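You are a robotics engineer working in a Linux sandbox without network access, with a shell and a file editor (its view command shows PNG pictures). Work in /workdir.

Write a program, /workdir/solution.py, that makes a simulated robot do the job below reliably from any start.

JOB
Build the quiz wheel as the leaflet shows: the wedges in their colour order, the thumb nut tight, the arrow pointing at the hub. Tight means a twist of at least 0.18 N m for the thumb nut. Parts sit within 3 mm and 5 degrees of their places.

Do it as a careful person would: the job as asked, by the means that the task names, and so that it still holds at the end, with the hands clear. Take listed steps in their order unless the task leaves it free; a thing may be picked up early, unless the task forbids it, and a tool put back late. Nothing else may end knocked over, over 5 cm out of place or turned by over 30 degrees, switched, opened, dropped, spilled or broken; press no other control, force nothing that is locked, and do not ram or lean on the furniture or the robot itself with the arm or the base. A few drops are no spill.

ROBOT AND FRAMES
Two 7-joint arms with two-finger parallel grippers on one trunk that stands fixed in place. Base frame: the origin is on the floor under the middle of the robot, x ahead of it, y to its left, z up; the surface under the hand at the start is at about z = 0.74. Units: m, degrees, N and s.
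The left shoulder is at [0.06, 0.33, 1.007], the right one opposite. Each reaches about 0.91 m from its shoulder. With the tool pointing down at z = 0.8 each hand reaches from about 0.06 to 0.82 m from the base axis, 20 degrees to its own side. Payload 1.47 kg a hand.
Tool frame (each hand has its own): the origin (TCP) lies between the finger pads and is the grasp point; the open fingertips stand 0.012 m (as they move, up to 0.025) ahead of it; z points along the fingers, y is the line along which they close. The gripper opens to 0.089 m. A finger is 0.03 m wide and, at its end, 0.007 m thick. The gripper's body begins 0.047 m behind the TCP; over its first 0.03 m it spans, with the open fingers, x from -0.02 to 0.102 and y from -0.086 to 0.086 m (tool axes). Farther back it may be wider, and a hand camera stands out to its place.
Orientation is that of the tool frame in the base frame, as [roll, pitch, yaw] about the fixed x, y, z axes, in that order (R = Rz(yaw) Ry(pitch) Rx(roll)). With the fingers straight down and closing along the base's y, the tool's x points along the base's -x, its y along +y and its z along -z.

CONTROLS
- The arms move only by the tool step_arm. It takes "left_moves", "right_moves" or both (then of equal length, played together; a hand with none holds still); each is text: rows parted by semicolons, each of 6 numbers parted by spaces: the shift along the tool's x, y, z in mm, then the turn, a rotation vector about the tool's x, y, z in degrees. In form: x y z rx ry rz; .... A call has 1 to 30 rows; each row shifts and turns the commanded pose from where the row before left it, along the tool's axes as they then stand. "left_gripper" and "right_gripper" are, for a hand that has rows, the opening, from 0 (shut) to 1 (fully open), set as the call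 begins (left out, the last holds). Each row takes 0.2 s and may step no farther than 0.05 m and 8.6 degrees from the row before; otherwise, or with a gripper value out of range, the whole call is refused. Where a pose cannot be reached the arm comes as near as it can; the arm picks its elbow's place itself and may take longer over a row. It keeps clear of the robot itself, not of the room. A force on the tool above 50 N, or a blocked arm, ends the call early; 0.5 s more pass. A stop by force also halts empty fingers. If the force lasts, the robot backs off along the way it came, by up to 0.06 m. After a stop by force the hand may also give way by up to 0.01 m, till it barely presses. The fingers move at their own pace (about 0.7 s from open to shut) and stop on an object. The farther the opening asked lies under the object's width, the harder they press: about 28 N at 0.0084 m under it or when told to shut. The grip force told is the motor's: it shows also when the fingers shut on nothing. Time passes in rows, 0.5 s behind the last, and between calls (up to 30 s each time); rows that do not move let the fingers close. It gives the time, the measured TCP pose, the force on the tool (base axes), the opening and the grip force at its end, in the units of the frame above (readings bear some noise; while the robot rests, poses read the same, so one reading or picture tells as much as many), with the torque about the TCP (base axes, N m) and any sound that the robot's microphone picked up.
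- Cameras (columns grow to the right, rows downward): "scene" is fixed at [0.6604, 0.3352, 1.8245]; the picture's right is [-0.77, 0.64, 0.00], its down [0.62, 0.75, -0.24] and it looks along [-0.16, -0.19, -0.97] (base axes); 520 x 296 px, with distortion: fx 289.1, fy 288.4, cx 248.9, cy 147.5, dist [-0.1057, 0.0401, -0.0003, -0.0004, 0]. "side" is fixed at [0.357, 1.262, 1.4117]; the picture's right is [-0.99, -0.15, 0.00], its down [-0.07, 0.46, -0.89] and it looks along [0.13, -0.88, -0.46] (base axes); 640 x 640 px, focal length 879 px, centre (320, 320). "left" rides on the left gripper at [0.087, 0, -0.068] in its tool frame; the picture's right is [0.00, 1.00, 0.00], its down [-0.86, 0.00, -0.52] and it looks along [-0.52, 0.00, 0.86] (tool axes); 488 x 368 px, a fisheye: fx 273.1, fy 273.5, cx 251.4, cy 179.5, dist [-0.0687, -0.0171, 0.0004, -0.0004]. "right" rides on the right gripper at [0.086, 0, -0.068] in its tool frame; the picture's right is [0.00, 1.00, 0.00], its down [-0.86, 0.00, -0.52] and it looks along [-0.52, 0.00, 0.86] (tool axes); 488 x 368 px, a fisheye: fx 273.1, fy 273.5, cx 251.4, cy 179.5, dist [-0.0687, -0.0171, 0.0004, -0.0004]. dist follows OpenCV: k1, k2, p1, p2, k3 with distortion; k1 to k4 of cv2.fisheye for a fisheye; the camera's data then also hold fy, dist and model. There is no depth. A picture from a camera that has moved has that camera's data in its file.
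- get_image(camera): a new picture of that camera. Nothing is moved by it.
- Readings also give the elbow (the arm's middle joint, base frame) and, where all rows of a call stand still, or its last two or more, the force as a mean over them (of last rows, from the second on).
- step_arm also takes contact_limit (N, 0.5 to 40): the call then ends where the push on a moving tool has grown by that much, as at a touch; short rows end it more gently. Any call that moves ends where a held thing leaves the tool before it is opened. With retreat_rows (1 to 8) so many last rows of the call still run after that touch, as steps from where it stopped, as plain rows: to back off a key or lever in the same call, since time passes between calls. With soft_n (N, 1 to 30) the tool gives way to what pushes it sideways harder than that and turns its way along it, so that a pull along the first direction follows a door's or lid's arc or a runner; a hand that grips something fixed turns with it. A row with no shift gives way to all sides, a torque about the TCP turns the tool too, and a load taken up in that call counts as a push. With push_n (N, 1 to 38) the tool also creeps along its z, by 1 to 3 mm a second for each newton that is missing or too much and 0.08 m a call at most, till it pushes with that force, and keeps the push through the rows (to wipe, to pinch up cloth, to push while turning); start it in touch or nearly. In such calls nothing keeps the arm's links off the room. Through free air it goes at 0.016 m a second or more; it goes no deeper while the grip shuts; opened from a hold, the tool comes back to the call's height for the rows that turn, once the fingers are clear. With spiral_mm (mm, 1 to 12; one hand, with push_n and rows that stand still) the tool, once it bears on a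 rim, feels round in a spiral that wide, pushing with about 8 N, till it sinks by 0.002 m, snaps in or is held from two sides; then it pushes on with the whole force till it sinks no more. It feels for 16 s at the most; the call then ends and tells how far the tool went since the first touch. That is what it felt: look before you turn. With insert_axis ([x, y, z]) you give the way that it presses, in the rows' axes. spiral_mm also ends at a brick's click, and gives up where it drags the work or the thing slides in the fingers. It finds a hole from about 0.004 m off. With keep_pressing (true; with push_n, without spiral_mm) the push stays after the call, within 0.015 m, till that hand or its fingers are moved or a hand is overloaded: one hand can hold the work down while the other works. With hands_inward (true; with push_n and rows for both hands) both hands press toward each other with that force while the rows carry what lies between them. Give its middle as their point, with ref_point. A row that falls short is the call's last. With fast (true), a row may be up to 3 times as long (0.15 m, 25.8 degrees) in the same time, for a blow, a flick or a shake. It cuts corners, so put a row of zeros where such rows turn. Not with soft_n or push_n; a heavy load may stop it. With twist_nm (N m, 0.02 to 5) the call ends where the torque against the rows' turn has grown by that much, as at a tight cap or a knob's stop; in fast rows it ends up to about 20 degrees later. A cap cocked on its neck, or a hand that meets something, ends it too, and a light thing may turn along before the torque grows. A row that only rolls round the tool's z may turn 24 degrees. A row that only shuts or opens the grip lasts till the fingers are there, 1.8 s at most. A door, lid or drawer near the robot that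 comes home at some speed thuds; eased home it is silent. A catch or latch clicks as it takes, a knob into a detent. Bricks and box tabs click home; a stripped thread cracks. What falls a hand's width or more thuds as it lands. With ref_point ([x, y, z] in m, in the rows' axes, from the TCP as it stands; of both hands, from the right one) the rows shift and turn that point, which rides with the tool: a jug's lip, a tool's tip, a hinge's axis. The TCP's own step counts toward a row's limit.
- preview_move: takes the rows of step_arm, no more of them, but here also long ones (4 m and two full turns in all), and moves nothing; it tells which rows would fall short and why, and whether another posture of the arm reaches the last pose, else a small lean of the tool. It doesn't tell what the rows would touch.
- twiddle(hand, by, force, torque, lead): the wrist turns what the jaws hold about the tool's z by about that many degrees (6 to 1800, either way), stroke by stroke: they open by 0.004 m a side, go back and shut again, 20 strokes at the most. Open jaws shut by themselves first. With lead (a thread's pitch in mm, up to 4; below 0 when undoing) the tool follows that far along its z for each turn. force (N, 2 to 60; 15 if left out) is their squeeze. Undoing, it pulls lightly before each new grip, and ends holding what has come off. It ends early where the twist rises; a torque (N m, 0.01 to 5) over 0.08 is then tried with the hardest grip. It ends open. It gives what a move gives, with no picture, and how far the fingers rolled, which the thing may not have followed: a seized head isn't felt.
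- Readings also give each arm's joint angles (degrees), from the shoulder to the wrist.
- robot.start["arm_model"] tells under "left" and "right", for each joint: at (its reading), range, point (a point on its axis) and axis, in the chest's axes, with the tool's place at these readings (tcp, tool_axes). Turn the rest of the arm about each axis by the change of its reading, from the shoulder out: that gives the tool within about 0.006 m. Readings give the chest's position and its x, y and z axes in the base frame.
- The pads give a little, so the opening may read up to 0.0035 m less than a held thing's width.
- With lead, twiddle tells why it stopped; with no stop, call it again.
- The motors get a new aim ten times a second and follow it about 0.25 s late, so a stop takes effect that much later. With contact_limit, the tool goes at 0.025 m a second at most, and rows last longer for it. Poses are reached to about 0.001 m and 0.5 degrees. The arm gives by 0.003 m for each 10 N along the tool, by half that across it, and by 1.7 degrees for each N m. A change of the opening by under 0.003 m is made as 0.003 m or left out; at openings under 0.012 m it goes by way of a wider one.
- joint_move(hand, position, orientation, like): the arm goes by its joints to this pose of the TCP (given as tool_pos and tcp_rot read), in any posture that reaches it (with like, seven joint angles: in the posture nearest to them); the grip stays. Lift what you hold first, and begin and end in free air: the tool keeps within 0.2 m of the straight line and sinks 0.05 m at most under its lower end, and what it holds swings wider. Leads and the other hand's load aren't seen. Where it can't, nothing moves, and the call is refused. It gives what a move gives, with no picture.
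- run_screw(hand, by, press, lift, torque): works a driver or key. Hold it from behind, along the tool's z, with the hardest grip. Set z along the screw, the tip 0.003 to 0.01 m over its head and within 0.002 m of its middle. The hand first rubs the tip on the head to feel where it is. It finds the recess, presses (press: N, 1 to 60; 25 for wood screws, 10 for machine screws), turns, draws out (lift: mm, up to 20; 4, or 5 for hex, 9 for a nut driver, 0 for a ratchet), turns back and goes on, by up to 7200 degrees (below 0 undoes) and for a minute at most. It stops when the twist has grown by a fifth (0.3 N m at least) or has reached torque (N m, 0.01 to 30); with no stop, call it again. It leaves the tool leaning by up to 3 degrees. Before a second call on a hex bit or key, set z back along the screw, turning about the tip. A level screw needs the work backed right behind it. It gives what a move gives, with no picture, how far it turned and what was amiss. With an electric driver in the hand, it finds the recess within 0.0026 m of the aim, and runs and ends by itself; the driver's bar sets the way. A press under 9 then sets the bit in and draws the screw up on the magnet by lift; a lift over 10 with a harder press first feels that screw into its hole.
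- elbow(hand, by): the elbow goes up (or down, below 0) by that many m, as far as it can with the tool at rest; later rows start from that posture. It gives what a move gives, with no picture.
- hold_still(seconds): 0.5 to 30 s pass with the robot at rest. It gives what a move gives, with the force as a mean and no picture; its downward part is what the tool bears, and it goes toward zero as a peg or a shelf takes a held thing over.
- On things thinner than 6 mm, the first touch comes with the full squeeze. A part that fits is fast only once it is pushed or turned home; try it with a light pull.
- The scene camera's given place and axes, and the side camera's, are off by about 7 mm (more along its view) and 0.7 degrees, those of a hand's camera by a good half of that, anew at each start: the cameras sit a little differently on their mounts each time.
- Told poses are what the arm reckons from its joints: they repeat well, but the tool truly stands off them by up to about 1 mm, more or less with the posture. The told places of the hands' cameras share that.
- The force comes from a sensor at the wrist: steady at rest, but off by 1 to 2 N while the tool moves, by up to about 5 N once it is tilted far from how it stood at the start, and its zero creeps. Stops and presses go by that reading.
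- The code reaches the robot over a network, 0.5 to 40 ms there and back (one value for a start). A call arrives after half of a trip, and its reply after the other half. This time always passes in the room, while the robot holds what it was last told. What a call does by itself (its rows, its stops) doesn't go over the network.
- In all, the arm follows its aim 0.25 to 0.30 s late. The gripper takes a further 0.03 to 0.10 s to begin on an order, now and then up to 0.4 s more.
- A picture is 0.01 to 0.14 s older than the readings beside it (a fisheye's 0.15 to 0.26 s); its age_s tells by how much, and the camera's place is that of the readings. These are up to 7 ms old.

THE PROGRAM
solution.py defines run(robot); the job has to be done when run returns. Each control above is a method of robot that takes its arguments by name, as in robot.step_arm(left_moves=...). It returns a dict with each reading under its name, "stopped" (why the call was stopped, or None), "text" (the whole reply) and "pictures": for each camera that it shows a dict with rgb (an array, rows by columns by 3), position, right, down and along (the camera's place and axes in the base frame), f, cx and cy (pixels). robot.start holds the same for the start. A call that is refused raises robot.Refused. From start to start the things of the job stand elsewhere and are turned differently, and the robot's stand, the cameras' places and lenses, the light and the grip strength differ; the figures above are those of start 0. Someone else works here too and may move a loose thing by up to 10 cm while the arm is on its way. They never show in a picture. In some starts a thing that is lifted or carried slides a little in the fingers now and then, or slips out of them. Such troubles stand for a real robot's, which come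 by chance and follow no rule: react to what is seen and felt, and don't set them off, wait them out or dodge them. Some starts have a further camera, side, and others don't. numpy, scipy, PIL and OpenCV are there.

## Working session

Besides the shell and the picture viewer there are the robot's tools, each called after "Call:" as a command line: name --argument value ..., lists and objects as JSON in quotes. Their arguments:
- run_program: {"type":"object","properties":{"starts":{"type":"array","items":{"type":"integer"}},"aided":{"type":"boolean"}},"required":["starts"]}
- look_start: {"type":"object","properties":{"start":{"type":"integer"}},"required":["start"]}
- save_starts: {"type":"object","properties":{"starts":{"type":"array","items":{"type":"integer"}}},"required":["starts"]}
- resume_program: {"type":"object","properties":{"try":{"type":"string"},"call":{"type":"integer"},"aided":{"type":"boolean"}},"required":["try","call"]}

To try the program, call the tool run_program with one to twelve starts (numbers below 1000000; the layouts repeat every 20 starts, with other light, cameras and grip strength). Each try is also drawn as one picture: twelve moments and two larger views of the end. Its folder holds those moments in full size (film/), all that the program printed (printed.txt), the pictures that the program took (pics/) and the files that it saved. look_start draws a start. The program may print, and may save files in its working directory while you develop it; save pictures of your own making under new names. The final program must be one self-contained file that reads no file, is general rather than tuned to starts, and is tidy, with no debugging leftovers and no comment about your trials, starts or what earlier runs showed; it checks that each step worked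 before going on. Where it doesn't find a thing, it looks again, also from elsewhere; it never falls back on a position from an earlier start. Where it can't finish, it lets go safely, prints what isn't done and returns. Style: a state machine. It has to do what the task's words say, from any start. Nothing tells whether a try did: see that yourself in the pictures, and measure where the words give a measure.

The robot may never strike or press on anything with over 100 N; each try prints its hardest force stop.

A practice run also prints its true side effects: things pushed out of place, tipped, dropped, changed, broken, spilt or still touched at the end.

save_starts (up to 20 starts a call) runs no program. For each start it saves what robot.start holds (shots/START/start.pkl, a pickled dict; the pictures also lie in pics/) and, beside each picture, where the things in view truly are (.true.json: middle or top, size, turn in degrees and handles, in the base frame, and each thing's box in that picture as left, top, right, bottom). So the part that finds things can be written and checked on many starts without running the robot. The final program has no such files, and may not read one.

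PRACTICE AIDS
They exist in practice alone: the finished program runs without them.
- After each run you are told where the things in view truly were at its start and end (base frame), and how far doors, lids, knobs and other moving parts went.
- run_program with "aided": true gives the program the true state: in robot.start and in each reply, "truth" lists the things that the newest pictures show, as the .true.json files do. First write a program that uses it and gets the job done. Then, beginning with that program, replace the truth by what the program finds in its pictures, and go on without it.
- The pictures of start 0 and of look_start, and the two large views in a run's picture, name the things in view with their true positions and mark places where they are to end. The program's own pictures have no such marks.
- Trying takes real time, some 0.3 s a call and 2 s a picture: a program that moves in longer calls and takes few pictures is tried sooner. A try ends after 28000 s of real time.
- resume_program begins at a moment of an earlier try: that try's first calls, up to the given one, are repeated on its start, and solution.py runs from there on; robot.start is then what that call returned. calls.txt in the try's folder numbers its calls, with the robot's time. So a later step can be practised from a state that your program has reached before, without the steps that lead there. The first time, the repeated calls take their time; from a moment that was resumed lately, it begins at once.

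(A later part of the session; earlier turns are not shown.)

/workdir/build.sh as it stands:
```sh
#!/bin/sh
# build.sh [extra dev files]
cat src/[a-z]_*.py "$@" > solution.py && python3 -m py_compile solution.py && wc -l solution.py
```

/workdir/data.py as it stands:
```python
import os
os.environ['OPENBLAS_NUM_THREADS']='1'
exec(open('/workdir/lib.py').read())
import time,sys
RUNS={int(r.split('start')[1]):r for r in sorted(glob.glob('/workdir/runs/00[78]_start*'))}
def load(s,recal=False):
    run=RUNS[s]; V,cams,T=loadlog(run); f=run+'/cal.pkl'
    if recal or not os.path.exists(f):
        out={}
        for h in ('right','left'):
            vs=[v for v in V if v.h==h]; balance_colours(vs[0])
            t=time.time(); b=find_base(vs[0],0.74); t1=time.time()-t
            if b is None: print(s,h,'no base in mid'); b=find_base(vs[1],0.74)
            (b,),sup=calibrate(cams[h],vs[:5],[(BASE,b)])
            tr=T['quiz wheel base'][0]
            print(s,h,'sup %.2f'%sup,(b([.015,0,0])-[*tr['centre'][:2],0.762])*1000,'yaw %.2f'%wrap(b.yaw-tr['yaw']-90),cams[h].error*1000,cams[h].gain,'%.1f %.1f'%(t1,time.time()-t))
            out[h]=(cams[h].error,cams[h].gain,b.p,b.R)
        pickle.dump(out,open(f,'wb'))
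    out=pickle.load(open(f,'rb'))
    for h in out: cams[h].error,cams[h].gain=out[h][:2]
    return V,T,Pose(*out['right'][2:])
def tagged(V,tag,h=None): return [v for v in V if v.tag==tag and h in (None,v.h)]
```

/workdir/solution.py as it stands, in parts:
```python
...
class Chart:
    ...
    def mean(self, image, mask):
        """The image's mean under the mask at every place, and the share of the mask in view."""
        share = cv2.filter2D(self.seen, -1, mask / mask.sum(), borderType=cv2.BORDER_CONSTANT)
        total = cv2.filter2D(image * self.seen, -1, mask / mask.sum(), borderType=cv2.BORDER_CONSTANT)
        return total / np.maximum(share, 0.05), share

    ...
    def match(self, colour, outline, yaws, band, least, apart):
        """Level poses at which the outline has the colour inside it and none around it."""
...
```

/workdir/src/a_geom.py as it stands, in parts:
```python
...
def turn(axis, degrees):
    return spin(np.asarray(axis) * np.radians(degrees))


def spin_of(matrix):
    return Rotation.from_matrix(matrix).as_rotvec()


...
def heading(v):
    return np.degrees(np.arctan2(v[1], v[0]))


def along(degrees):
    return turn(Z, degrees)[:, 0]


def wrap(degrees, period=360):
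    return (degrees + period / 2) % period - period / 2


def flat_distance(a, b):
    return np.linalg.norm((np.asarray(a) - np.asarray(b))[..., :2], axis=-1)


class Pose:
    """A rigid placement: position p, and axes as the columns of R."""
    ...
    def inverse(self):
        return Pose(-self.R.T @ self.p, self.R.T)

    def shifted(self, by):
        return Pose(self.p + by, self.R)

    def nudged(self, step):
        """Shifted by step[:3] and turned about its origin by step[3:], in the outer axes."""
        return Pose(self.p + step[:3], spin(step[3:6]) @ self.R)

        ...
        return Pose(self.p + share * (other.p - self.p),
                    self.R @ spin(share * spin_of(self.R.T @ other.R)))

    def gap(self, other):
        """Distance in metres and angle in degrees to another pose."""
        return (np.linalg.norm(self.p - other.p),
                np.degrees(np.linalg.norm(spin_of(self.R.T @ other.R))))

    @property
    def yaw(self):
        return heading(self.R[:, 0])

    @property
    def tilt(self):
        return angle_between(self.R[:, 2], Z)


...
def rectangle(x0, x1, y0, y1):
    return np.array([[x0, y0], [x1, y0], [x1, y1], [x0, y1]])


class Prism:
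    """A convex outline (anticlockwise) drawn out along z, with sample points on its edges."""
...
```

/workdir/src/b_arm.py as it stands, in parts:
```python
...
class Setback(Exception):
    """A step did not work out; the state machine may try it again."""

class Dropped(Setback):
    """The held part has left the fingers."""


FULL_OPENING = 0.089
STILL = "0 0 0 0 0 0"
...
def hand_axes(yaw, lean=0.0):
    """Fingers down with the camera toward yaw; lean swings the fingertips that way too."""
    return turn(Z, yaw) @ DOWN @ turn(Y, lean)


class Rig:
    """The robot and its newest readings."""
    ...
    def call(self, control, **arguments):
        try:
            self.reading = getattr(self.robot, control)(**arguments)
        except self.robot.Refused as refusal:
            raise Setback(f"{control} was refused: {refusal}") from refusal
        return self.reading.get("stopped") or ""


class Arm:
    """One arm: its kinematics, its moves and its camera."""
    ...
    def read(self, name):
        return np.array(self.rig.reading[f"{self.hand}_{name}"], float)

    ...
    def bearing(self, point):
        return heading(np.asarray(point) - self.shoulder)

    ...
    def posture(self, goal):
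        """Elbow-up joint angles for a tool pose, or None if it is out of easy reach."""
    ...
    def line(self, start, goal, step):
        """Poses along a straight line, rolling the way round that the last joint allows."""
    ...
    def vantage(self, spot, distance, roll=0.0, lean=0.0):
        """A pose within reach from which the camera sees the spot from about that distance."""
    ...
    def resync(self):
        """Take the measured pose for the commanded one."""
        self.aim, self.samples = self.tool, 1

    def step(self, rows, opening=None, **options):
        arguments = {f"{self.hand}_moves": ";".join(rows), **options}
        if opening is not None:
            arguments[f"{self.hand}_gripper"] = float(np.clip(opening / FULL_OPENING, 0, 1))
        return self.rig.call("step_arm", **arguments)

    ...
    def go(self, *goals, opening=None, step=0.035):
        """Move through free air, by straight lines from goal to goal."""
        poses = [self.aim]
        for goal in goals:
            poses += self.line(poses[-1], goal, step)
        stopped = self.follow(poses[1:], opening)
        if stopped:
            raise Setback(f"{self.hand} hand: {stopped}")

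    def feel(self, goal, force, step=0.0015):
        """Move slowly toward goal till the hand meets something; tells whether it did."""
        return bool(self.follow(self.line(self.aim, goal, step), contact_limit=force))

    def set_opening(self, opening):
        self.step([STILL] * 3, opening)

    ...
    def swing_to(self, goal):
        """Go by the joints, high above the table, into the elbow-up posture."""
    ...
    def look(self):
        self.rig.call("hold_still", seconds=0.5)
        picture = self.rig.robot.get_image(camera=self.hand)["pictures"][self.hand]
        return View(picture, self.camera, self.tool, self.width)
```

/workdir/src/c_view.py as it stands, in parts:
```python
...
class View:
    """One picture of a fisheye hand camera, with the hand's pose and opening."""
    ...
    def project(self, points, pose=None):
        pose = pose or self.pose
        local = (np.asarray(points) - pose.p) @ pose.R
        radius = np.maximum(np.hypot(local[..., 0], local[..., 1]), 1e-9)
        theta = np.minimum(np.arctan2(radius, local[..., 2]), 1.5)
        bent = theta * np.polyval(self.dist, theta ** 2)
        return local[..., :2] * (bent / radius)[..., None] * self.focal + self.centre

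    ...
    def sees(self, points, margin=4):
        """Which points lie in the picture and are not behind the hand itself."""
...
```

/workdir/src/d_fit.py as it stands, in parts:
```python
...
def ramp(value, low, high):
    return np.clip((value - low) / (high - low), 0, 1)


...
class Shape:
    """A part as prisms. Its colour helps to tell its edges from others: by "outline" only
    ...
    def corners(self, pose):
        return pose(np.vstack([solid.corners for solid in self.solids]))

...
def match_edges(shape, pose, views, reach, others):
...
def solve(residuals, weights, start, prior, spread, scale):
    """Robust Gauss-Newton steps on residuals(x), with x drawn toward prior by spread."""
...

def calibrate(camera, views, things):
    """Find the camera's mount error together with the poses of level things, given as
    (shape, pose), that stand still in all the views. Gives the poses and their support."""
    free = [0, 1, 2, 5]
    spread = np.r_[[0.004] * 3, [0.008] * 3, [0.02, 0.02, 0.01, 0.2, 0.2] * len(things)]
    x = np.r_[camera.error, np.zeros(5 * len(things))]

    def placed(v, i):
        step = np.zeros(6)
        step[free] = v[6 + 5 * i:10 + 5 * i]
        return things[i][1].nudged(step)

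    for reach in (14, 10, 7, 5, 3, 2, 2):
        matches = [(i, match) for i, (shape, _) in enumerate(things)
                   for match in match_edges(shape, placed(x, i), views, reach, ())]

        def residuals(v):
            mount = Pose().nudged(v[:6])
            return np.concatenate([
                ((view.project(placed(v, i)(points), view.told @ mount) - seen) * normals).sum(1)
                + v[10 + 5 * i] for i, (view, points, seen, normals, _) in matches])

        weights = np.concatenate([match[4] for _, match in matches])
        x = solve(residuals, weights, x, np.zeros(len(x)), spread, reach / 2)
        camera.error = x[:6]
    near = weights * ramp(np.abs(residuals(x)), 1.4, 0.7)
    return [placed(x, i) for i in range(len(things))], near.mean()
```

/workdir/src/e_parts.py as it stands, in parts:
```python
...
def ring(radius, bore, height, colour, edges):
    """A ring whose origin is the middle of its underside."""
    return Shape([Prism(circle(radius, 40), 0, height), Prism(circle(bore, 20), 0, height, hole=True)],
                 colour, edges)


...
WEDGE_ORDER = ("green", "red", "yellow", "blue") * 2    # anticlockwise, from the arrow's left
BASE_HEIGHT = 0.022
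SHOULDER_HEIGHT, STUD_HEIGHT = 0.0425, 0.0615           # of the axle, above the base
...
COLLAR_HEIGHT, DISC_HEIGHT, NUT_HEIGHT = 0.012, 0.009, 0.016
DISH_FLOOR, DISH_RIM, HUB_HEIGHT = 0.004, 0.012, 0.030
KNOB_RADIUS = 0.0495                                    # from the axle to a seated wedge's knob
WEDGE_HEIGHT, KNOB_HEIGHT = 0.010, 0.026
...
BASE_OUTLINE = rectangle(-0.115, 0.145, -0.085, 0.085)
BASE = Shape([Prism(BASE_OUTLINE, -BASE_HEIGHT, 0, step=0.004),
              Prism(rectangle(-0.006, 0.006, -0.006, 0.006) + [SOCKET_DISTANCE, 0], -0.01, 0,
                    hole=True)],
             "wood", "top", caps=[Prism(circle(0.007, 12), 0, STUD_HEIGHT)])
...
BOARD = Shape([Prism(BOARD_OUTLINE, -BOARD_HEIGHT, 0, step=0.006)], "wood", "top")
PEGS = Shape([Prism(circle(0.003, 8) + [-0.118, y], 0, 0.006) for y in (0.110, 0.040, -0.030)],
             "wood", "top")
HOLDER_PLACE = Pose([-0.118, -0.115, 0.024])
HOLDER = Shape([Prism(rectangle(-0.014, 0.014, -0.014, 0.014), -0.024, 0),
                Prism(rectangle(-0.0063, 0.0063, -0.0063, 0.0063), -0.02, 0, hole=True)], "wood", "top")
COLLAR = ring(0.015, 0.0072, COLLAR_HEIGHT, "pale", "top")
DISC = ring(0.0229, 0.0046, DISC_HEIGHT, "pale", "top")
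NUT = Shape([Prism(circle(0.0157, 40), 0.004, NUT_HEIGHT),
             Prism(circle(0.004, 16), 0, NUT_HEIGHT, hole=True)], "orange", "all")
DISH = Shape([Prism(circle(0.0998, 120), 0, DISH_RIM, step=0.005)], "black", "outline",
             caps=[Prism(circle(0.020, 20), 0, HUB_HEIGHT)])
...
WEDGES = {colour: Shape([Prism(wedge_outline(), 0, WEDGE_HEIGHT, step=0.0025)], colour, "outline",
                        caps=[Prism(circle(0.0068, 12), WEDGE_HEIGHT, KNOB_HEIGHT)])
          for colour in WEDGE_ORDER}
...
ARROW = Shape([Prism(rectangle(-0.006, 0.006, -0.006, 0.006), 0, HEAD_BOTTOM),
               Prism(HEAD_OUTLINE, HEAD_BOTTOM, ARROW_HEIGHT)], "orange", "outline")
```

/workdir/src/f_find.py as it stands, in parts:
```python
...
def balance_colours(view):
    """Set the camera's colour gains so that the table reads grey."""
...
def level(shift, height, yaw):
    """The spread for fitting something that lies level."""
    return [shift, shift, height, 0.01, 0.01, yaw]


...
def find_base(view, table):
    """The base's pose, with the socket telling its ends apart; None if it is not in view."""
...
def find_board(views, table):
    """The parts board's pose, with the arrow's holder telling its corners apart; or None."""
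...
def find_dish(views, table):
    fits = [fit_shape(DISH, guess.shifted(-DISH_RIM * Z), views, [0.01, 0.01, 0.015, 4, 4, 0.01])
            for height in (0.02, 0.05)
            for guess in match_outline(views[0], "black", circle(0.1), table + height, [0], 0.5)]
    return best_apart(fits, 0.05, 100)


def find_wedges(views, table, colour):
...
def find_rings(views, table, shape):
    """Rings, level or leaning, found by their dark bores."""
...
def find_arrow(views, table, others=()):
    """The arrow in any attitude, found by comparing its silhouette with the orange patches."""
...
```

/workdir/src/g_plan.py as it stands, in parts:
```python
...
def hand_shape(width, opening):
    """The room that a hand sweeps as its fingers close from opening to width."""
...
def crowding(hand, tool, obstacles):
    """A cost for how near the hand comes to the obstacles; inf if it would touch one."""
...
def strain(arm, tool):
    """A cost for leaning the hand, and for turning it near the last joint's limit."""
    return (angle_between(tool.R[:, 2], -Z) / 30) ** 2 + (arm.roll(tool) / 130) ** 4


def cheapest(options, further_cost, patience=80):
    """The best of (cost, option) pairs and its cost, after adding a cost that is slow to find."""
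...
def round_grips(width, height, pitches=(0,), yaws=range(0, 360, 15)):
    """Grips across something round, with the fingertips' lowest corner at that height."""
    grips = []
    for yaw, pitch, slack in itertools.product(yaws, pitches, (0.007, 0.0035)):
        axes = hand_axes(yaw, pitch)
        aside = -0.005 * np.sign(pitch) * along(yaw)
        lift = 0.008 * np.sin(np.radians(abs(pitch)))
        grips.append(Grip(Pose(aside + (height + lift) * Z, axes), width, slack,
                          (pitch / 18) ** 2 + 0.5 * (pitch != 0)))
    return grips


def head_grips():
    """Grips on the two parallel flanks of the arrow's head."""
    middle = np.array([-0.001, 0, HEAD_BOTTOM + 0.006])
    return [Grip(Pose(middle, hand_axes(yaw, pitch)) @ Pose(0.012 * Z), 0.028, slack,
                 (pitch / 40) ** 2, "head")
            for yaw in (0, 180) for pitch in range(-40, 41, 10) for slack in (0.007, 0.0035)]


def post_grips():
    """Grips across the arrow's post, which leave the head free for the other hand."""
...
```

```bash
cd /workdir && sed -i 's/aside = -0.005 \* np.sign(pitch)/aside = 0.005 * np.sign(pitch)/' src/g_plan.py && cat > src/h_bench.py <<'E'


# ---------------------------------------------------------------- what is on the table

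class Part:
    """A kind of part: its shape, its finder, the support that a close look has to give it,
    and the ways to grip it."""

    def __init__(self, name, shape, find, sure, grips):
        self.name, self.shape, self.find, self.sure, self.grips = name, shape, find, sure, grips


class Held:
    """The part in a hand, with its pose in the tool frame."""

    def __init__(self, part, grip):
        self.part, self.grip, self.pose = part, grip, grip.tool.inverse()


class Bench:
    """What is known about the table. Each arm keeps its own pose of the base, as the two
    reckon their places a little differently; assembled parts are kept relative to it."""

    SLAB = Shape([Prism(rectangle(-1, 1, -1, 1), -0.3, 0, step=9)], None, None)

    def __init__(self):
        self.table, self.board = 0.74, None
        self.bases, self.loose, self.built = {}, {}, []

    def assembly(self, arm):
        return [(part.shape, self.bases[arm] @ pose) for part, pose in self.built]

    def holder(self):
        return [(HOLDER, self.board @ HOLDER_PLACE)] if self.board else []

    def lying(self, skip=None):
        return [(part.shape, pose) for part, poses in self.loose.items()
                for pose in poses if pose is not skip]

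    def obstacles(self, arm, skip=None):
        """All that a hand must not touch; the leaflet leans back just behind the base."""
        base = self.bases[arm]
        middle = base(np.r_[BASE_OUTLINE.mean(0), -BASE_HEIGHT])
        leaflet = Pose(middle + 0.17 * X, turn(Y, -59))
        things = [(self.SLAB, Pose(self.table * Z)), (LEAFLET, leaflet), (BASE, base)]
        if self.board:
            things += [(BOARD, self.board), (PEGS, self.board)] + self.holder()
        return things + self.assembly(arm) + self.lying(skip)

    def is_built(self, arm, part, pose):
        return any(other is part and np.linalg.norm(self.bases[arm](place.p) - pose.p) < 0.015
                   for other, place in self.built)


def catalogue(bench):
    """The parts by name."""
    def rings(shape):
        return lambda views: find_rings(views, bench.table, shape)

    def wedges(colour):
        return lambda views: find_wedges(views, bench.table, colour)

    def arrow(views):
        return find_arrow(views, bench.table,
                          bench.holder() + [thing for thing in bench.lying() if thing[0] is NUT])

    knob_grips = round_grips(0.013, WEDGE_HEIGHT + 0.0025, yaws=range(-60, 61, 15))
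    parts = [Part("collar", COLLAR, rings(COLLAR), 0.65, round_grips(0.030, 0.002, (0, -12, 12, -24, 24))),
             Part("dish", DISH, lambda views: find_dish(views, bench.table), 0.7, round_grips(0.040, 0.012)),
             Part("disc", DISC, rings(DISC), 0.55, round_grips(0.046, 0.0016, (0, -12, 12))),
             Part("nut", NUT, rings(NUT), 0.75, round_grips(0.0315, 0.005)),
             Part("arrow", ARROW, arrow, 0.8, head_grips() + post_grips())]
    parts += [Part(f"{colour} wedge", WEDGES[colour], wedges(colour), 0.8, knob_grips)
              for colour in WEDGES]
    return {part.name: part for part in parts}
E
cat > src/i_skills.py <<'E'


# ---------------------------------------------------------------- looking, taking and putting

NEAR, FAR = 0.19, 0.36      # camera distances for a close look and for an overview
HEADROOM = 0.10             # above the table, a hand and its load are clear of everything


class Worker:
    """The things that the robot can do at the bench."""

    def __init__(self, robot):
        self.rig = Rig(robot)
        self.left, self.right = Arm(self.rig, "left"), Arm(self.rig, "right")
        self.bench = Bench()
        self.parts = catalogue(self.bench)
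        self.held = {self.left: None, self.right: None}

    def other(self, arm):
        return self.right if arm is self.left else self.left

    @staticmethod
    def rest_pose(arm):
        place = np.array([0.35, 0.44 * arm.side, 1.0])
        return Pose(place, hand_axes(arm.bearing(place)))

    def travel(self, arm, goal, opening=None):
        """Rise clear of all that is on the table, go across, and come down to goal."""
        points = hand_shape(0.012, 0.06).corners(Pose())
        if self.held[arm]:
            points = np.vstack([points, self.held[arm].part.shape.corners(self.held[arm].pose)])
        ends = [pose.shifted(Z * max(0, self.bench.table + HEADROOM - pose(points)[:, 2].min()))
                for pose in (arm.aim, goal)]
        arm.go(*ends, goal, opening=opening)
        self.check_hold(arm)

    def rest(self, arm):
        if arm.aim.gap(self.rest_pose(arm))[0] > 0.02:
            self.travel(arm, self.rest_pose(arm))

    def arm_for(self, point):
        """The arm on that side of the table, with the other one out of its way."""
        arm = self.left if point[1] > 0 else self.right
        self.rest(self.other(arm))
        return arm

    def look_from(self, arm, spot, distance, roll=0.0, lean=20.0):
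        self.travel(arm, arm.vantage(spot, distance, roll, lean), FULL_OPENING)
        return arm.look()

    def look_twice(self, arm, spot, distance, roll=0.0):
        """Two views of a spot, from places side by side."""
        aside = along(arm.bearing(spot) + roll + 90) * (0.03 + 0.1 * distance)
        return [self.look_from(arm, spot + side * aside, distance, roll) for side in (-1, 1)]

    def learn_base(self, arm):
        """Find the base, and learn the camera's mount from several views of it."""
        bench = self.bench
        for x, y in ((0.48, 0.0), (0.40, 0.15), (0.40, -0.15), (0.60, 0.15), (0.60, -0.15)):
            view = self.look_from(arm, np.array([x, y, bench.table]), FAR)
            balance_colours(view)
            base = find_base(view, bench.table)
            if base:
                break
        else:
            raise Setback("the base is nowhere in view")
        middle = base(np.r_[BASE_OUTLINE.mean(0), 0])
        views = [view] + [self.look_from(arm, middle, 0.26, roll * arm.side, lean)
                          for roll, lean in ((-110, -5), (0, 0), (60, 40), (110, 0))]
        base, support = calibrate(arm.camera, views, BASE, base)
        if support < 0.8:
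            raise Setback("the views of the base do not agree")
        bench.bases[arm], bench.table = base, base.p[2] - BASE_HEIGHT

    def in_sight(self, arm):
        """What may hide other things from this hand's camera."""
        held = self.held[arm]
        return self.bench.assembly(arm) + ([(held.part.shape, arm.tool @ held.pose)] if held else [])

    def follow_base(self, arm, view):
        """Bring the base's pose up to date from a view that shows enough of it."""
        bases = self.bench.bases
        fit = fit_shape(BASE, bases[arm], [view], level(0.005, 0.0001, 3), others=self.in_sight(arm))
        if fit.count > 50 and fit.support > 0.6:
            move = fit.pose @ bases[arm].inverse()
            self.bench.bases = {each: move @ pose for each, pose in bases.items()}
        elif fit.count > 80:
            raise Setback("the base is not where it was")

    def note_parts(self, arm, views, parts):
        """Enter where two views show these parts, and strike them where they no longer do."""
        for part in parts:
            found = [fit.pose for fit in part.find(views)
                     if not self.bench.is_built(arm, part, fit.pose)]
            unseen = [pose for pose in self.bench.loose.get(part, [])
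                      if not all(view.sees(pose.p[None], 40)[0] for view in views)
                      and all(flat_distance(pose.p, new.p) > 0.03 for new in found)]
            self.bench.loose[part] = found + unseen

    def overlook(self, spot, parts):
        arm = self.arm_for(spot)
        views = self.look_twice(arm, spot, FAR)
        if arm is self.right:
            self.bench.board = find_board(views, self.bench.table) or self.bench.board
        self.note_parts(arm, views, parts)

    def search_spots(self, side):
        """Places to look over, beginning beside the base on the given side."""
        middle = self.bench.bases[self.right](np.r_[BASE_OUTLINE.mean(0), -BASE_HEIGHT])
        offsets = [(0, 0.28), (-0.12, 0.12), (-0.12, 0.44), (0.08, 0.44), (0.08, 0.1), (0, -0.2)]
        return [np.array([max(middle[0] + dx, 0.37), middle[1] + side * dy, middle[2]])
                for dx, dy in offsets]

    def look_closely(self, part, hint):
        """The arm for a part near the hint, and the part's pose; None if it is not there."""
        for roll in (0, 70):
            arm = self.arm_for(hint.p)
            spot = part.shape.corners(hint).mean(0)
            views = self.look_twice(arm, spot, NEAR + 0.07 * (part.shape is DISH), roll * arm.side)
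            fits = [fit for fit in part.find(views) if not self.bench.is_built(arm, part, fit.pose)]
            if not fits:
                continue
            fit = min(fits, key=lambda fit: flat_distance(fit.pose.p, hint.p) - 0.2 * fit.support)
            if fit.support > part.sure and flat_distance(fit.pose.p, hint.p) < 0.04:
                return arm, fit.pose
            hint = fit.pose
        return None

    def locate(self, part):
        """Look closely where the part was seen; failing that, search the table for it."""
        loose = self.bench.loose.setdefault(part, [])
        for spot in [None] + self.search_spots(1 if "wedge" in part.name else -1):
            if spot is not None:
                self.overlook(spot, [part])
                loose = self.bench.loose[part]
            while loose:
                found = self.look_closely(part, loose.pop(0))
                if found:
                    loose[:] = [pose for pose in loose if flat_distance(pose.p, found[1].p) > 0.03]
                    loose.insert(0, found[1])
                    return found
        raise Setback(f"the {part.name} is nowhere in view")

    def placing(self, arm, grip, in_hand, places):
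        """The easiest of the part's possible places, given relative to the base, and its cost."""
        base, back = self.bench.bases[arm], in_hand.inverse()
        obstacles = self.bench.obstacles(arm)[:2]

        def further(place):
            tool = base @ place @ back
            reach = all(arm.posture(pose) is not None for pose in (tool, tool.shifted(0.06 * Z)))
            return crowding(grip.hand, tool, obstacles) if reach else np.inf

        return cheapest([(strain(arm, base @ place @ back), place) for place in places], further, 0)

    def plan_grip(self, arm, part, pose, sequel):
        """The best grip on a part; sequel(grip) is the cost of what follows with that grip."""
        obstacles = self.bench.obstacles(arm, skip=pose)

        def further(grip):
            tool = pose @ grip.tool
            cost = crowding(grip.hand, tool, obstacles)
            if cost == np.inf or any(arm.posture(tool.shifted(rise * Z)) is None for rise in (0, 0.1)):
                return np.inf
            return cost + sequel(grip)

        grip, _ = cheapest([(grip.cost + strain(arm, pose @ grip.tool), grip) for grip in part.grips
                            if (pose.R @ grip.tool.R)[2, 2] < -0.5], further)
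        if grip is None:
            raise Setback(f"there is no way to grip the {part.name} as it lies")
        return grip

    def take(self, arm, part, pose, sequel):
        """Grip a part that was just seen, after a last look from just above it."""
        grip = self.plan_grip(arm, part, pose, sequel)
        self.travel(arm, pose @ grip.tool @ Pose(-0.035 * Z), grip.opening)
        fit = fit_shape(part.shape, pose, [arm.look()], [0.002, 0.002, 0.0005, 1, 1, 3], (5, 3, 2, 2),
                        self.bench.holder())
        if fit.count > 25 and fit.support < 0.45:
            raise Setback(f"the {part.name} is not where it was")
        tool = fit.pose @ grip.tool
        arm.go(tool @ Pose(-0.022 * Z))
        if arm.feel(tool, 5, step=0.003) and arm.tool.gap(tool)[0] > 0.003:
            raise Setback(f"something is in the fingers' way at the {part.name}")
        self.close_on(arm, part, grip, fit.pose)
        self.bench.loose[part].remove(pose)

    def close_on(self, arm, part, grip, pose):
        arm.set_opening(0)
        if not -0.0045 < arm.width - grip.width < 0.003:
            arm.set_opening(grip.opening)
            raise Setback(f"the fingers missed the {part.name}")
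        self.held[arm] = held = Held(part, grip)
        off = (arm.tool.inverse() @ pose).p - held.pose.p
        held.pose = held.pose.shifted(off * [1, 0, 1])

    def check_hold(self, arm):
        held = self.held[arm]
        if held and arm.width < held.grip.width - 0.006:
            self.held[arm] = None
            raise Setback(f"the {held.part.name} slipped out of the fingers")

    def measure_held(self, arm, view):
        """See how the part really sits in the fingers."""
        held = self.held[arm]
        self.check_hold(arm)
        fit = fit_shape(held.part.shape, view.tool @ held.pose, [view], [0.004, 0.001, 0.003, 2, 8, 5],
                        (14, 10, 7, 5, 3, 2, 2), axes=view.tool.R)
        if fit.support > 0.5:
            held.pose = view.tool.inverse() @ fit.pose
        return fit.support > 0.5

    def tool_for(self, arm, place, rise=0.0):
        """The tool pose that holds the part so far above a place on the base."""
        return (self.bench.bases[arm] @ place).shifted(rise * Z) @ self.held[arm].pose.inverse()

    def held_place(self, arm):
        return self.bench.bases[arm].inverse() @ arm.tool @ self.held[arm].pose

    def hover(self, arm, place, rise):
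        """Carry the part over its place, and look at both."""
        self.travel(arm, self.tool_for(arm, place, rise))
        view = arm.look()
        self.measure_held(arm, view)
        self.follow_base(arm, view)
        return view

    def press_down(self, arm, force, **options):
        arm.step([STILL] * 2, push_n=force, insert_axis=(arm.aim.R.T @ -Z).tolist(), **options)
        arm.resync()
        self.check_hold(arm)

    def insert(self, arm, places, entry, force=10):
        """Lower the held part to one of its places, feeling for the hole where it meets a rim."""
        held = self.held[arm]
        for _ in range(3):
            place, _ = self.placing(arm, held.grip, held.pose, places)
            if place is None:
                raise Setback(f"the place for the {held.part.name} is out of reach")
            self.hover(arm, place, entry + 0.015)
            arm.settle(self.tool_for(arm, place, entry + 0.004))
            arm.feel(self.tool_for(arm, place, -0.004), 5, step=0.002)
            for _ in range(2):
                self.check_hold(arm)
                if self.held_place(arm).p[2] > place.p[2] + 0.002:
                    self.press_down(arm, force, spiral_mm=5)
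            if self.held_place(arm).p[2] < place.p[2] + 0.002:
                return place
        raise Setback(f"the {held.part.name} does not go home")

    def let_go(self, arm):
        arm.set_opening(self.held[arm].grip.opening)
        self.held[arm] = None
        arm.go(arm.aim @ Pose(-0.02 * Z))
E
cat > src/j_job.py <<'E'


# ---------------------------------------------------------------- the job

def on_axle(height):
    """The places of a round part on the axle, at every turn."""
    return [Pose(height * Z, turn(Z, yaw)) for yaw in range(0, 360, 20)]


def slot(degrees):
    """The place of a wedge in the dish."""
    return Pose(R=turn(Z, degrees)) @ Pose([KNOB_RADIUS + 0.0002, 0, COLLAR_HEIGHT + DISH_FLOOR])


class Job(Worker):
    """The leaflet's steps as the states of a machine."""

    def survey(self):
        for arm in (self.left, self.right):
            arm.swing_to(self.rest_pose(arm))
        for arm in (self.left, self.right):
            self.rest(self.other(arm))
            self.learn_base(arm)
            self.overlook(self.search_spots(arm.side)[0],
                          [part for part in self.parts.values()
                           if ("wedge" in part.name) == (arm is self.left)])

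    def fetch(self, part, places):
        """Find a part and take it so that it can go to one of these places."""
        arm, pose = self.locate(part)
        self.take(arm, part, pose,
                  lambda grip: self.placing(arm, grip, grip.tool.inverse(), places)[1])
        return arm

    def mount(self, name, height):
        part = self.parts[name]
        arm = self.fetch(part, on_axle(height))
        place = self.insert(arm, on_axle(height), STUD_HEIGHT - height)
        self.let_go(arm)
        self.bench.built.append((part, place))
        view = self.look_from(arm, self.bench.bases[arm].p, 0.24)
        self.follow_base(arm, view)
        return arm, view

    def wedge_angles(self):
        return [place.yaw for part, place in self.bench.built if "wedge" in part.name]

    def follow_wedges(self, arm, view):
        """Bring the laid wedges up to date; the dish may have turned with them."""
        base, built = self.bench.bases[arm], self.bench.built
        things, seen = self.in_sight(arm), {}
        for i, (part, place) in enumerate(built):
            if "wedge" in part.name:
                fit = fit_shape(part.shape, base @ place, [view], [0.003, 0.003, 0.0005, 0.5, 0.5, 4],
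                                others=things[2:i] + things[i + 1:])
                if fit.count > 25 and fit.support > 0.6:
                    seen[i] = base.inverse() @ fit.pose
        turned = [wrap(heading(place.p) - heading(built[i][1].p)) for i, place in seen.items()]
        spun = Pose(R=turn(Z, np.median(turned) if turned else 0))
        for i, (part, place) in enumerate(built):
            if "wedge" in part.name:
                built[i] = (part, seen.get(i, spun @ place))

    def next_slot(self):
        """Share the free arc evenly among the wedges that are still to come."""
        laid = [heading(place.p) for part, place in self.bench.built if "wedge" in part.name]
        if not laid:
            return slot(45)
        free = (laid[0] - laid[-1] - 1) % 360 + 1
        return slot(laid[-1] + free / (9 - len(laid)))

    def wedge(self):
        part = self.parts[f"{WEDGE_ORDER[len(self.wedge_angles())]} wedge"]
        arm = self.fetch(part, [self.next_slot()])
        for _ in range(4):
            self.follow_wedges(arm, self.hover(arm, self.next_slot(), 0.02))
            place = self.next_slot()
            arm.settle(self.tool_for(arm, place, WEDGE_HEIGHT + 0.002))
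            arm.feel(self.tool_for(arm, place, -0.004), 4, step=0.0012)
            self.check_hold(arm)
            if self.held_place(arm).p[2] < place.p[2] + 0.002:
                break
        else:
            raise Setback(f"the {part.name} does not go into the dish")
        self.bench.built.append((part, self.held_place(arm)))
        self.let_go(arm)
        return arm
E
python3 - <<'E'
s=open('src/d_fit.py').read()
i=s.index('def calibrate(')
s=s[:i]+'''def calibrate(camera, views, shape, guess):
    """Find the camera's mount error together with the pose of a level shape that stands
    still in all the views. Gives that pose and its support."""
    spread = np.r_[[0.004] * 3, [0.008] * 3, 0.02, 0.02, 0.01, 0.2, 0.2]
    x = np.r_[camera.error, np.zeros(5)]

    def placed(v):
        return guess.nudged(np.r_[v[6:9], 0, 0, v[9]])

    def residuals(v):
        mount, pose = Pose().nudged(v[:6]), placed(v)
        return np.concatenate([
            ((view.project(pose(points), view.told @ mount) - seen) * normals).sum(1) + v[10]
            for view, points, seen, normals, _ in matches])

    for reach in (14, 10, 7, 5, 3, 2, 2):
        matches = match_edges(shape, placed(x), views, reach, ())
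        weights = np.concatenate([match[4] for match in matches])
        x = solve(residuals, weights, x, np.zeros(len(x)), spread, reach / 2)
        camera.error = x[:6]
    return placed(x), (weights * ramp(np.abs(residuals(x)), 1.4, 0.7)).mean()
'''
open('src/d_fit.py','w').write(s)
s=open('data.py').read()
s=s.replace("(b,),sup=calibrate(cams[h],vs[:5],[(BASE,b)])","b,sup=calibrate(cams[h],vs[:5],BASE,b)")
open('data.py','w').write(s)
s=open('src/e_parts.py').read()
s=s.replace('''COLLAR = ring(''','''# The leaflet's origin is the middle of its lower edge, with x up its face.
LEAFLET = Shape([Prism(rectangle(0, 0.32, -0.3, 0.3), -0.1, 0, step=0.02)], None, None)
COLLAR = ring(''',1)
open('src/e_parts.py','w').write(s)
s=open('src/b_arm.py').read()
s=s.replace('''class Dropped(Setback):
    """The held part has left the fingers."""


''','')
s=s.replace('''        for goal in goals:
            poses += self.line(poses[-1], goal, step)
''','''        for goal in goals:
            if len(goals) == 1 or poses[-1].gap(goal) > (1e-6, 0) or poses[-1].gap(goal)[1] > 1e-3:
                poses += self.line(poses[-1], goal, step)
''').replace("if len(goals) == 1 or poses[-1].gap(goal) > (1e-6, 0) or poses[-1].gap(goal)[1] > 1e-3:","if goal is goals[-1] or max(poses[-1].gap(goal)) > 1e-5:")
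s=s.replace('''    def feel(self''','''    def settle(self, goal):
        """Go to a nearby pose, and make up for what the arm lands off it."""
        self.go(goal, step=0.01)
        for _ in range(2):
            if flat_distance(self.tool.p, goal.p) > 0.0003:
                self.go(self.aim.shifted((goal.p - self.tool.p) * [1, 1, 0]))

    def feel(self''')
open('src/b_arm.py','w').write(s)
E
cat > dev_hook.py <<'E'


import pickle as _pk, time as _time, traceback as _tb
np.set_printoptions(precision=2,suppress=True,linewidth=200)
_LOG=[]; _TAG=['']; _TXT=[]; _N=[0]
def _say(*a): _TXT.append(' '.join(str(x) for x in a))
def _mm(p): return np.round(np.array(p)*1000,1)
def _ps(p): return '%s yaw %.1f tilt %.1f'%(_mm(p.p),p.yaw,p.tilt) if p is not None else None
def _dev_look(self):
    self.rig.call("hold_still", seconds=0.5)
    r=self.rig.robot.get_image(camera=self.hand); _N[0]+=1
    _LOG.append((_TAG[0],self.hand,r,{k:v for k,v in self.rig.reading.items() if k not in('text','truth')},self.camera.error.copy(),self.camera.gain.copy()))
    v=View(r["pictures"][self.hand], self.camera, self.tool, self.width); v.index=len(_LOG)-1
    _say('   look #%d'%v.index,self.hand)
    return v
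Arm.look=_dev_look
_call=Rig.call
def _dev_call(self,control,**a):
    s=_call(self,control,**a); _N[0]+=1; r=self.reading
    special=s or control not in('step_arm','hold_still') or any(k in a for k in('push_n','contact_limit','twist_nm'))
    if special:
        h=a.get('hand') or ('left' if 'left_moves' in a else 'right')
        _say('   call',_N[0],control,h,{k:v for k,v in a.items() if not k.endswith('moves') and k not in('insert_axis','like','position','orientation','hand')},'->',s,_mm(r[h+'_tool_pos']),'F',r[h+'_force'],'T',r[h+'_ft_torque'],'w',r[h+'_grip_width'],'t',r['time_s'])
        extra=[l for l in r['text'].split('\n') if l and not l.startswith(('left_','right_','chest','time_s','truth','stopped'))]
        if extra and (control=='twiddle' or 'push_n' in a or s): _say('      text:',' / '.join(extra)[:400])
    return s
Rig.call=_dev_call
_fit=fit_shape
_SH={id(BASE):'base',id(COLLAR):'collar',id(DISC):'disc',id(NUT):'nut',id(DISH):'dish',id(ARROW):'arrow',**{id(v):k for k,v in WEDGES.items()}}
_FITS=[]
def fit_shape(shape,guess,views,*a,**k):
    f=_fit(shape,guess,views,*a,**k)
    import sys as _s
    who=_s._getframe(1).f_code.co_name
    if not who.startswith(('find_','<')):
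        d=guess.inverse()@f.pose
        _say('   fit',who,_SH.get(id(shape)),'sup %.2f n%d'%(f.support,f.count),'moved',_mm(f.pose.p-guess.p),np.degrees(spin_of(f.pose.R@guess.R.T)).round(1))
        _FITS.append((who,_SH.get(id(shape)),[v.index for v in views],guess.p,guess.R,f.pose.p,f.pose.R))
    return f
def _wrap(cls,name,show=None):
    f=getattr(cls,name)
    def g(self,*a,**k):
        t=_time.process_time(); _TAG[0]=name
        try: r=f(self,*a,**k)
        except Setback as e: _say(' ',name,'SETBACK',e); raise
        _say(' ',name,'call',_N[0],'cpu %.1f'%(_time.process_time()-t),show(self,r,*a) if show else '')
        return r
    setattr(cls,name,g)
_wrap(Worker,'learn_base',lambda s,r,a:(a.hand,_ps(s.bench.bases[a])))
_wrap(Worker,'overlook',lambda s,r,*a:(_ps(s.bench.board),{p.name:[_mm(x.p).round() for x in v] for p,v in s.bench.loose.items()}))
_wrap(Worker,'look_closely',lambda s,r,p,*a:(p.name,r and _ps(r[1])))
_wrap(Worker,'plan_grip',lambda s,g,a,p,pose,q:(g.kind,'cost %.1f lean %.0f roll %.0f open %.0f'%(g.cost,180-(pose@g.tool).tilt,a.roll(pose@g.tool),g.opening*1000)))
_wrap(Worker,'close_on',lambda s,r,a,p,g,*x:(p.name,a.width,_mm(s.held[a].pose.p-g.tool.inverse().p)))
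_lg=Worker.let_go
def _let_go(self,arm,*a):
    _say('  let_go',self.held[arm].part.name,_ps(self.held_place(arm)),'F',arm.read('force'),'call',_N[0]); _lg(self,arm,*a)
Worker.let_go=_let_go
def _dump():
    _pk.dump(_LOG,open('log.pkl','wb')); _pk.dump(_FITS,open('fits.pkl','wb')); open('trace.txt','w').write('\n'.join(_TXT)+'\n')
E
cat > dev_run.py <<'E'


def run(robot):
    j=Job(robot)
    try:
        j.survey()
        j.mount('collar',0.0)
        j.mount('dish',COLLAR_HEIGHT)
        for i in range(8): a=j.wedge()
        j.follow_wedges(a,j.look_from(a,j.bench.bases[a].p,0.22))
        j.mount('disc',SHOULDER_HEIGHT)
    except Exception as e:
        _say(_tb.format_exc()); print(repr(e))
    finally:
        _dump()
E
./build.sh dev_hook.py dev_run.py
```

```text
1480 solution.py
```

Call:
run_program --starts '[6,14]'

```text
start 6: the program ran to its end; ended at 34 s after 17 calls; force stops 0; side effects: none; picture: runs/009_start6/film.png
truly, at the start (base frame, m): quiz wheel base middle [0.503, -0.003, 0.782], turned -93.0 degrees; bearing collar middle [0.4, -0.132, 0.753], turned 66.0 degrees; wheel dish middle [0.55, -0.292, 0.767], turned 90.0 degrees; blue wedge middle [0.6, 0.278, 0.761], turned -96.0 degrees; yellow wedge middle [0.593, 0.179, 0.761], turned -95.0 degrees; red wedge middle [0.357, 0.2, 0.761], turned 176.0 degrees; green wedge middle [0.405, 0.293, 0.761], turned -89.0 degrees; blue wedge middle [0.502, 0.286, 0.761], turned -104.0 degrees; yellow wedge middle [0.495, 0.186, 0.761], turned -97.0 degrees; red wedge middle [0.516, 0.424, 0.761], turned -133.0 degrees; green wedge middle [0.395, 0.433, 0.761], turned -150.0 degrees; hub disc middle [0.392, -0.252, 0.756], turned 90.0 degrees; arrow pointer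 middle [0.36, -0.453, 0.754], turned 69.0 degrees; thumb nut middle [0.392, -0.322, 0.76], turned 90.0 degrees; wheel parts board middle [0.51, -0.292, 0.758], turned -90.0 degrees; wedge board middle [0.503, 0.285, 0.744], turned -94.0 degrees
truly, at the end (base frame, m): quiz wheel base middle [0.503, -0.003, 0.782], turned -93.0 degrees; bearing collar middle [0.4, -0.132, 0.753], turned 66.0 degrees; wheel dish middle [0.55, -0.292, 0.767], turned 90.0 degrees; blue wedge middle [0.6, 0.278, 0.761], turned -96.0 degrees; yellow wedge middle [0.593, 0.179, 0.761], turned -95.0 degrees; red wedge middle [0.357, 0.2, 0.761], turned 176.0 degrees; green wedge middle [0.405, 0.293, 0.761], turned -89.0 degrees; blue wedge middle [0.502, 0.286, 0.761], turned -104.0 degrees; yellow wedge middle [0.495, 0.186, 0.761], turned -97.0 degrees; red wedge middle [0.516, 0.424, 0.761], turned -133.0 degrees; green wedge middle [0.395, 0.433, 0.761], turned -150.0 degrees; hub disc middle [0.392, -0.252, 0.756], turned 90.0 degrees; arrow pointer middle [0.36, -0.453, 0.754], turned 69.0 degrees; thumb nut middle [0.392, -0.322, 0.76], turned 90.0 degrees; wedge board middle [0.503, 0.285, 0.744], turned -94.0 degrees; wheel parts board middle [0.51, -0.292, 0.758], turned -90.0 degrees
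KeyError(<<run_path>.Arm object at 0x7f2bb835ae90>)

start 14: the program ran to its end; ended at 34 s after 17 calls; force stops 0; side effects: none; picture: runs/009_start14/film.png
truly, at the start (base frame, m): quiz wheel base middle [0.51, 0.048, 0.782], turned -88.0 degrees; bearing collar middle [0.558, -0.086, 0.758], turned -170.0 degrees; wheel dish middle [0.541, -0.222, 0.767], turned 95.0 degrees; blue wedge middle [0.625, 0.34, 0.761], turned -90.0 degrees; yellow wedge middle [0.628, 0.24, 0.761], turned -89.0 degrees; red wedge middle [0.418, 0.203, 0.761], turned 83.0 degrees; green wedge middle [0.43, 0.335, 0.761], turned -83.0 degrees; blue wedge middle [0.528, 0.338, 0.761], turned -98.0 degrees; yellow wedge middle [0.53, 0.238, 0.761], turned -91.0 degrees; red wedge middle [0.553, 0.495, 0.76], turned -11.0 degrees; green wedge middle [0.388, 0.475, 0.761], turned -123.0 degrees; hub disc middle [0.38, -0.196, 0.756], turned 95.0 degrees; arrow pointer middle [0.393, -0.333, 0.791], turned -175.0 degrees; thumb nut middle [0.36, -0.276, 0.76], turned -145.0 degrees; wedge board middle [0.528, 0.337, 0.744], turned -88.0 degrees; wheel parts board middle [0.501, -0.225, 0.758], turned -85.0 degrees
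truly, at the end (base frame, m): quiz wheel base middle [0.51, 0.048, 0.782], turned -88.0 degrees; bearing collar middle [0.558, -0.086, 0.758], turned -170.0 degrees; wheel dish middle [0.541, -0.222, 0.767], turned 95.0 degrees; blue wedge middle [0.625, 0.34, 0.761], turned -90.0 degrees; yellow wedge middle [0.628, 0.24, 0.761], turned -89.0 degrees; red wedge middle [0.418, 0.203, 0.761], turned 83.0 degrees; green wedge middle [0.43, 0.335, 0.761], turned -83.0 degrees; blue wedge middle [0.528, 0.338, 0.761], turned -98.0 degrees; yellow wedge middle [0.53, 0.238, 0.761], turned -91.0 degrees; red wedge middle [0.553, 0.495, 0.76], turned -11.0 degrees; green wedge middle [0.388, 0.475, 0.761], turned -123.0 degrees; hub disc middle [0.38, -0.196, 0.756], turned 95.0 degrees; arrow pointer middle [0.393, -0.333, 0.791], turned -175.0 degrees; thumb nut middle [0.36, -0.276, 0.76], turned -145.0 degrees; wedge board middle [0.528, 0.337, 0.744], turned -88.0 degrees; wheel parts board middle [0.501, -0.225, 0.758], turned -85.0 degrees
KeyError(<<run_path>.Arm object at 0x7f9c6f651a90>)
```

```bash
cd /workdir; cut -c1-260 runs/009_start6/trace.txt | grep -v "look #" | head -150
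```

```text
   call 1 joint_move left {} ->  [350.  439.8 999.7] F [0.2, 0.0, -0.1] T [-0.01, 0.03, 0.01] w 0.0888 t 4.3
   call 2 joint_move right {} ->  [ 350.2 -439.8  999.6] F [0.0, 0.3, -0.3] T [-0.03, 0.02, 0.0] w 0.0888 t 7.9
  learn_base call 17 cpu 2.4 ('left', '[486.   -1.6 761.5] yaw -2.7 tilt 0.0')
Traceback (most recent call last):
  File "solution.py", line 1471, in run
    j.survey()
    ~~~~~~~~^^
  File "solution.py", line 1343, in survey
    self.overlook(self.search_spots(arm.side)[0],
                  ~~~~~~~~~~~~~~~~~^^^^^^^^^^
  File "solution.py", line 1174, in search_spots
    middle = self.bench.bases[self.right](np.r_[BASE_OUTLINE.mean(0), -BASE_HEIGHT])
             ~~~~~~~~~~~~~~~~^^^^^^^^^^^^
KeyError: <<run_path>.Arm object at 0x7f2bb835ae90>
```

```bash
cd /workdir && python3 - <<'E'
s=open('src/h_bench.py').read()
s=s.replace('''    def assembly(self, arm):''','''    @property
    def middle(self):
        """The point of the table under the middle of the base."""
        return next(iter(self.bases.values()))(np.r_[BASE_OUTLINE.mean(0), -BASE_HEIGHT])

    def assembly(self, arm):''')
s=s.replace('''        base = self.bases[arm]
        middle = base(np.r_[BASE_OUTLINE.mean(0), -BASE_HEIGHT])
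        leaflet = Pose(middle + 0.17 * X, turn(Y, -59))
        things = [(self.SLAB, Pose(self.table * Z)), (LEAFLET, leaflet), (BASE, base)]
''','''        leaflet = Pose(self.middle + 0.17 * X, turn(Y, -59))
        things = [(self.SLAB, Pose(self.table * Z)), (LEAFLET, leaflet), (BASE, self.bases[arm])]
''')
open('src/h_bench.py','w').write(s)
s=open('src/i_skills.py').read()
s=s.replace("middle = self.bench.bases[self.right](np.r_[BASE_OUTLINE.mean(0), -BASE_HEIGHT])","middle = self.bench.middle")
open('src/i_skills.py','w').write(s)
E
./build.sh dev_hook.py dev_run.py
```

```text
1483 solution.py
```

Call:
run_program --starts '[6]' --aided true

```text
start 6: the program ran to its end; ended at 124 s after 63 calls; force stops 0; side effects: none; picture: runs/010_start6/film.png
truly, at the start (base frame, m): quiz wheel base middle [0.503, -0.003, 0.782], turned -93.0 degrees; bearing collar middle [0.4, -0.132, 0.753], turned 66.0 degrees; wheel dish middle [0.55, -0.292, 0.767], turned 90.0 degrees; blue wedge middle [0.6, 0.278, 0.761], turned -96.0 degrees; yellow wedge middle [0.593, 0.179, 0.761], turned -95.0 degrees; red wedge middle [0.357, 0.2, 0.761], turned 176.0 degrees; green wedge middle [0.405, 0.293, 0.761], turned -89.0 degrees; blue wedge middle [0.502, 0.286, 0.761], turned -104.0 degrees; yellow wedge middle [0.495, 0.186, 0.761], turned -97.0 degrees; red wedge middle [0.516, 0.424, 0.761], turned -133.0 degrees; green wedge middle [0.395, 0.433, 0.761], turned -150.0 degrees; hub disc middle [0.392, -0.252, 0.756], turned 90.0 degrees; arrow pointer middle [0.36, -0.453, 0.754], turned 69.0 degrees; thumb nut middle [0.392, -0.322, 0.76], turned 90.0 degrees; wheel parts board middle [0.51, -0.292, 0.758], turned -90.0 degrees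; wedge board middle [0.503, 0.285, 0.744], turned -94.0 degrees
truly, at the end (base frame, m): quiz wheel base middle [0.503, -0.003, 0.782], turned -93.0 degrees; bearing collar middle [0.4, -0.132, 0.753], turned 66.0 degrees; wheel dish middle [0.55, -0.292, 0.767], turned 90.0 degrees; blue wedge middle [0.6, 0.278, 0.761], turned -96.0 degrees; yellow wedge middle [0.593, 0.179, 0.761], turned -95.0 degrees; red wedge middle [0.357, 0.2, 0.761], turned 176.0 degrees; green wedge middle [0.405, 0.293, 0.761], turned -89.0 degrees; blue wedge middle [0.502, 0.286, 0.761], turned -104.0 degrees; yellow wedge middle [0.495, 0.186, 0.761], turned -97.0 degrees; red wedge middle [0.516, 0.424, 0.761], turned -133.0 degrees; green wedge middle [0.395, 0.433, 0.761], turned -150.0 degrees; hub disc middle [0.392, -0.252, 0.756], turned 90.0 degrees; arrow pointer middle [0.36, -0.453, 0.754], turned 69.0 degrees; thumb nut middle [0.392, -0.322, 0.76], turned 90.0 degrees; wheel parts board middle [0.51, -0.292, 0.758], turned -90.0 degrees; wedge board middle [0.503, 0.285, 0.744], turned -94.0 degrees
Setback('there is no way to grip the collar as it lies')
```

```bash
cd /workdir; cut -c1-260 runs/010_start6/trace.txt | grep -v "look #" | head -120
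```

```text
   call 1 joint_move left {} ->  [349.7 439.3 999.7] F [0.2, 0.0, -0.1] T [0.0, 0.03, 0.0] w 0.0888 t 4.2
   call 2 joint_move right {} ->  [ 349.9 -439.8 1000.1] F [-0.2, 0.0, -0.1] T [0.0, -0.02, 0.01] w 0.0888 t 7.9
  learn_base call 17 cpu 2.5 ('left', '[485.9  -1.6 761.3] yaw -2.7 tilt 0.0')
  overlook call 23 cpu 16.5 (None, {'green wedge': [array([394., 293., 747.])], 'red wedge': [array([506., 430., 747.]), array([356., 208., 749.])], 'yellow wedge': [array([583., 180., 747.]), array([485., 188., 750.])], 'blue wedge': [array([492., 288., 748.]
  learn_base call 39 cpu 2.2 ('right', '[488.3  -3.1 762. ] yaw -3.0 tilt 0.0')
  overlook call 45 cpu 5.7 ('[ 510.1 -292.9  751.9] yaw 0.1 tilt 0.0', {'green wedge': [array([394., 293., 747.])], 'red wedge': [array([506., 430., 747.]), array([356., 208., 749.])], 'yellow wedge': [array([583., 180., 747.]), array([485., 188., 750.])], 'bl
  overlook call 51 cpu 3.1 ('[ 510.2 -292.9  752. ] yaw 0.2 tilt 0.0', {'green wedge': [array([394., 293., 747.])], 'red wedge': [array([506., 430., 747.]), array([356., 208., 749.])], 'yellow wedge': [array([583., 180., 747.]), array([485., 188., 750.])], 'bl
  overlook call 57 cpu 4.3 ('[ 510.7 -293.2  752.6] yaw 0.1 tilt 0.0', {'green wedge': [array([394., 293., 747.])], 'red wedge': [array([506., 430., 747.]), array([356., 208., 749.])], 'yellow wedge': [array([583., 180., 747.]), array([485., 188., 750.])], 'bl
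  look_closely call 63 cpu 1.4 ('collar', '[ 400.8 -136.9  748.5] yaw -5.3 tilt 37.7')
  plan_grip SETBACK there is no way to grip the collar as it lies
Traceback (most recent call last):
  File "solution.py", line 1475, in run
    j.mount('collar',0.0)
    ~~~~~~~^^^^^^^^^^^^^^
  File "solution.py", line 1359, in mount
    arm = self.fetch(part, on_axle(height))
  File "solution.py", line 1353, in fetch
    self.take(arm, part, pose,
    ~~~~~~~~~^^^^^^^^^^^^^^^^^
  File "solution.py", line 1243, in take
    grip = self.plan_grip(arm, part, pose, sequel)
  File "solution.py", line 1453, in g
    try: r=f(self,*a,**k)
           ~^^^^^^^^^^^^^
  File "solution.py", line 1238, in plan_grip
    raise Setback(f"there is no way to grip the {part.name} as it lies")
<run_path>.Setback: there is no way to grip the collar as it lies
```

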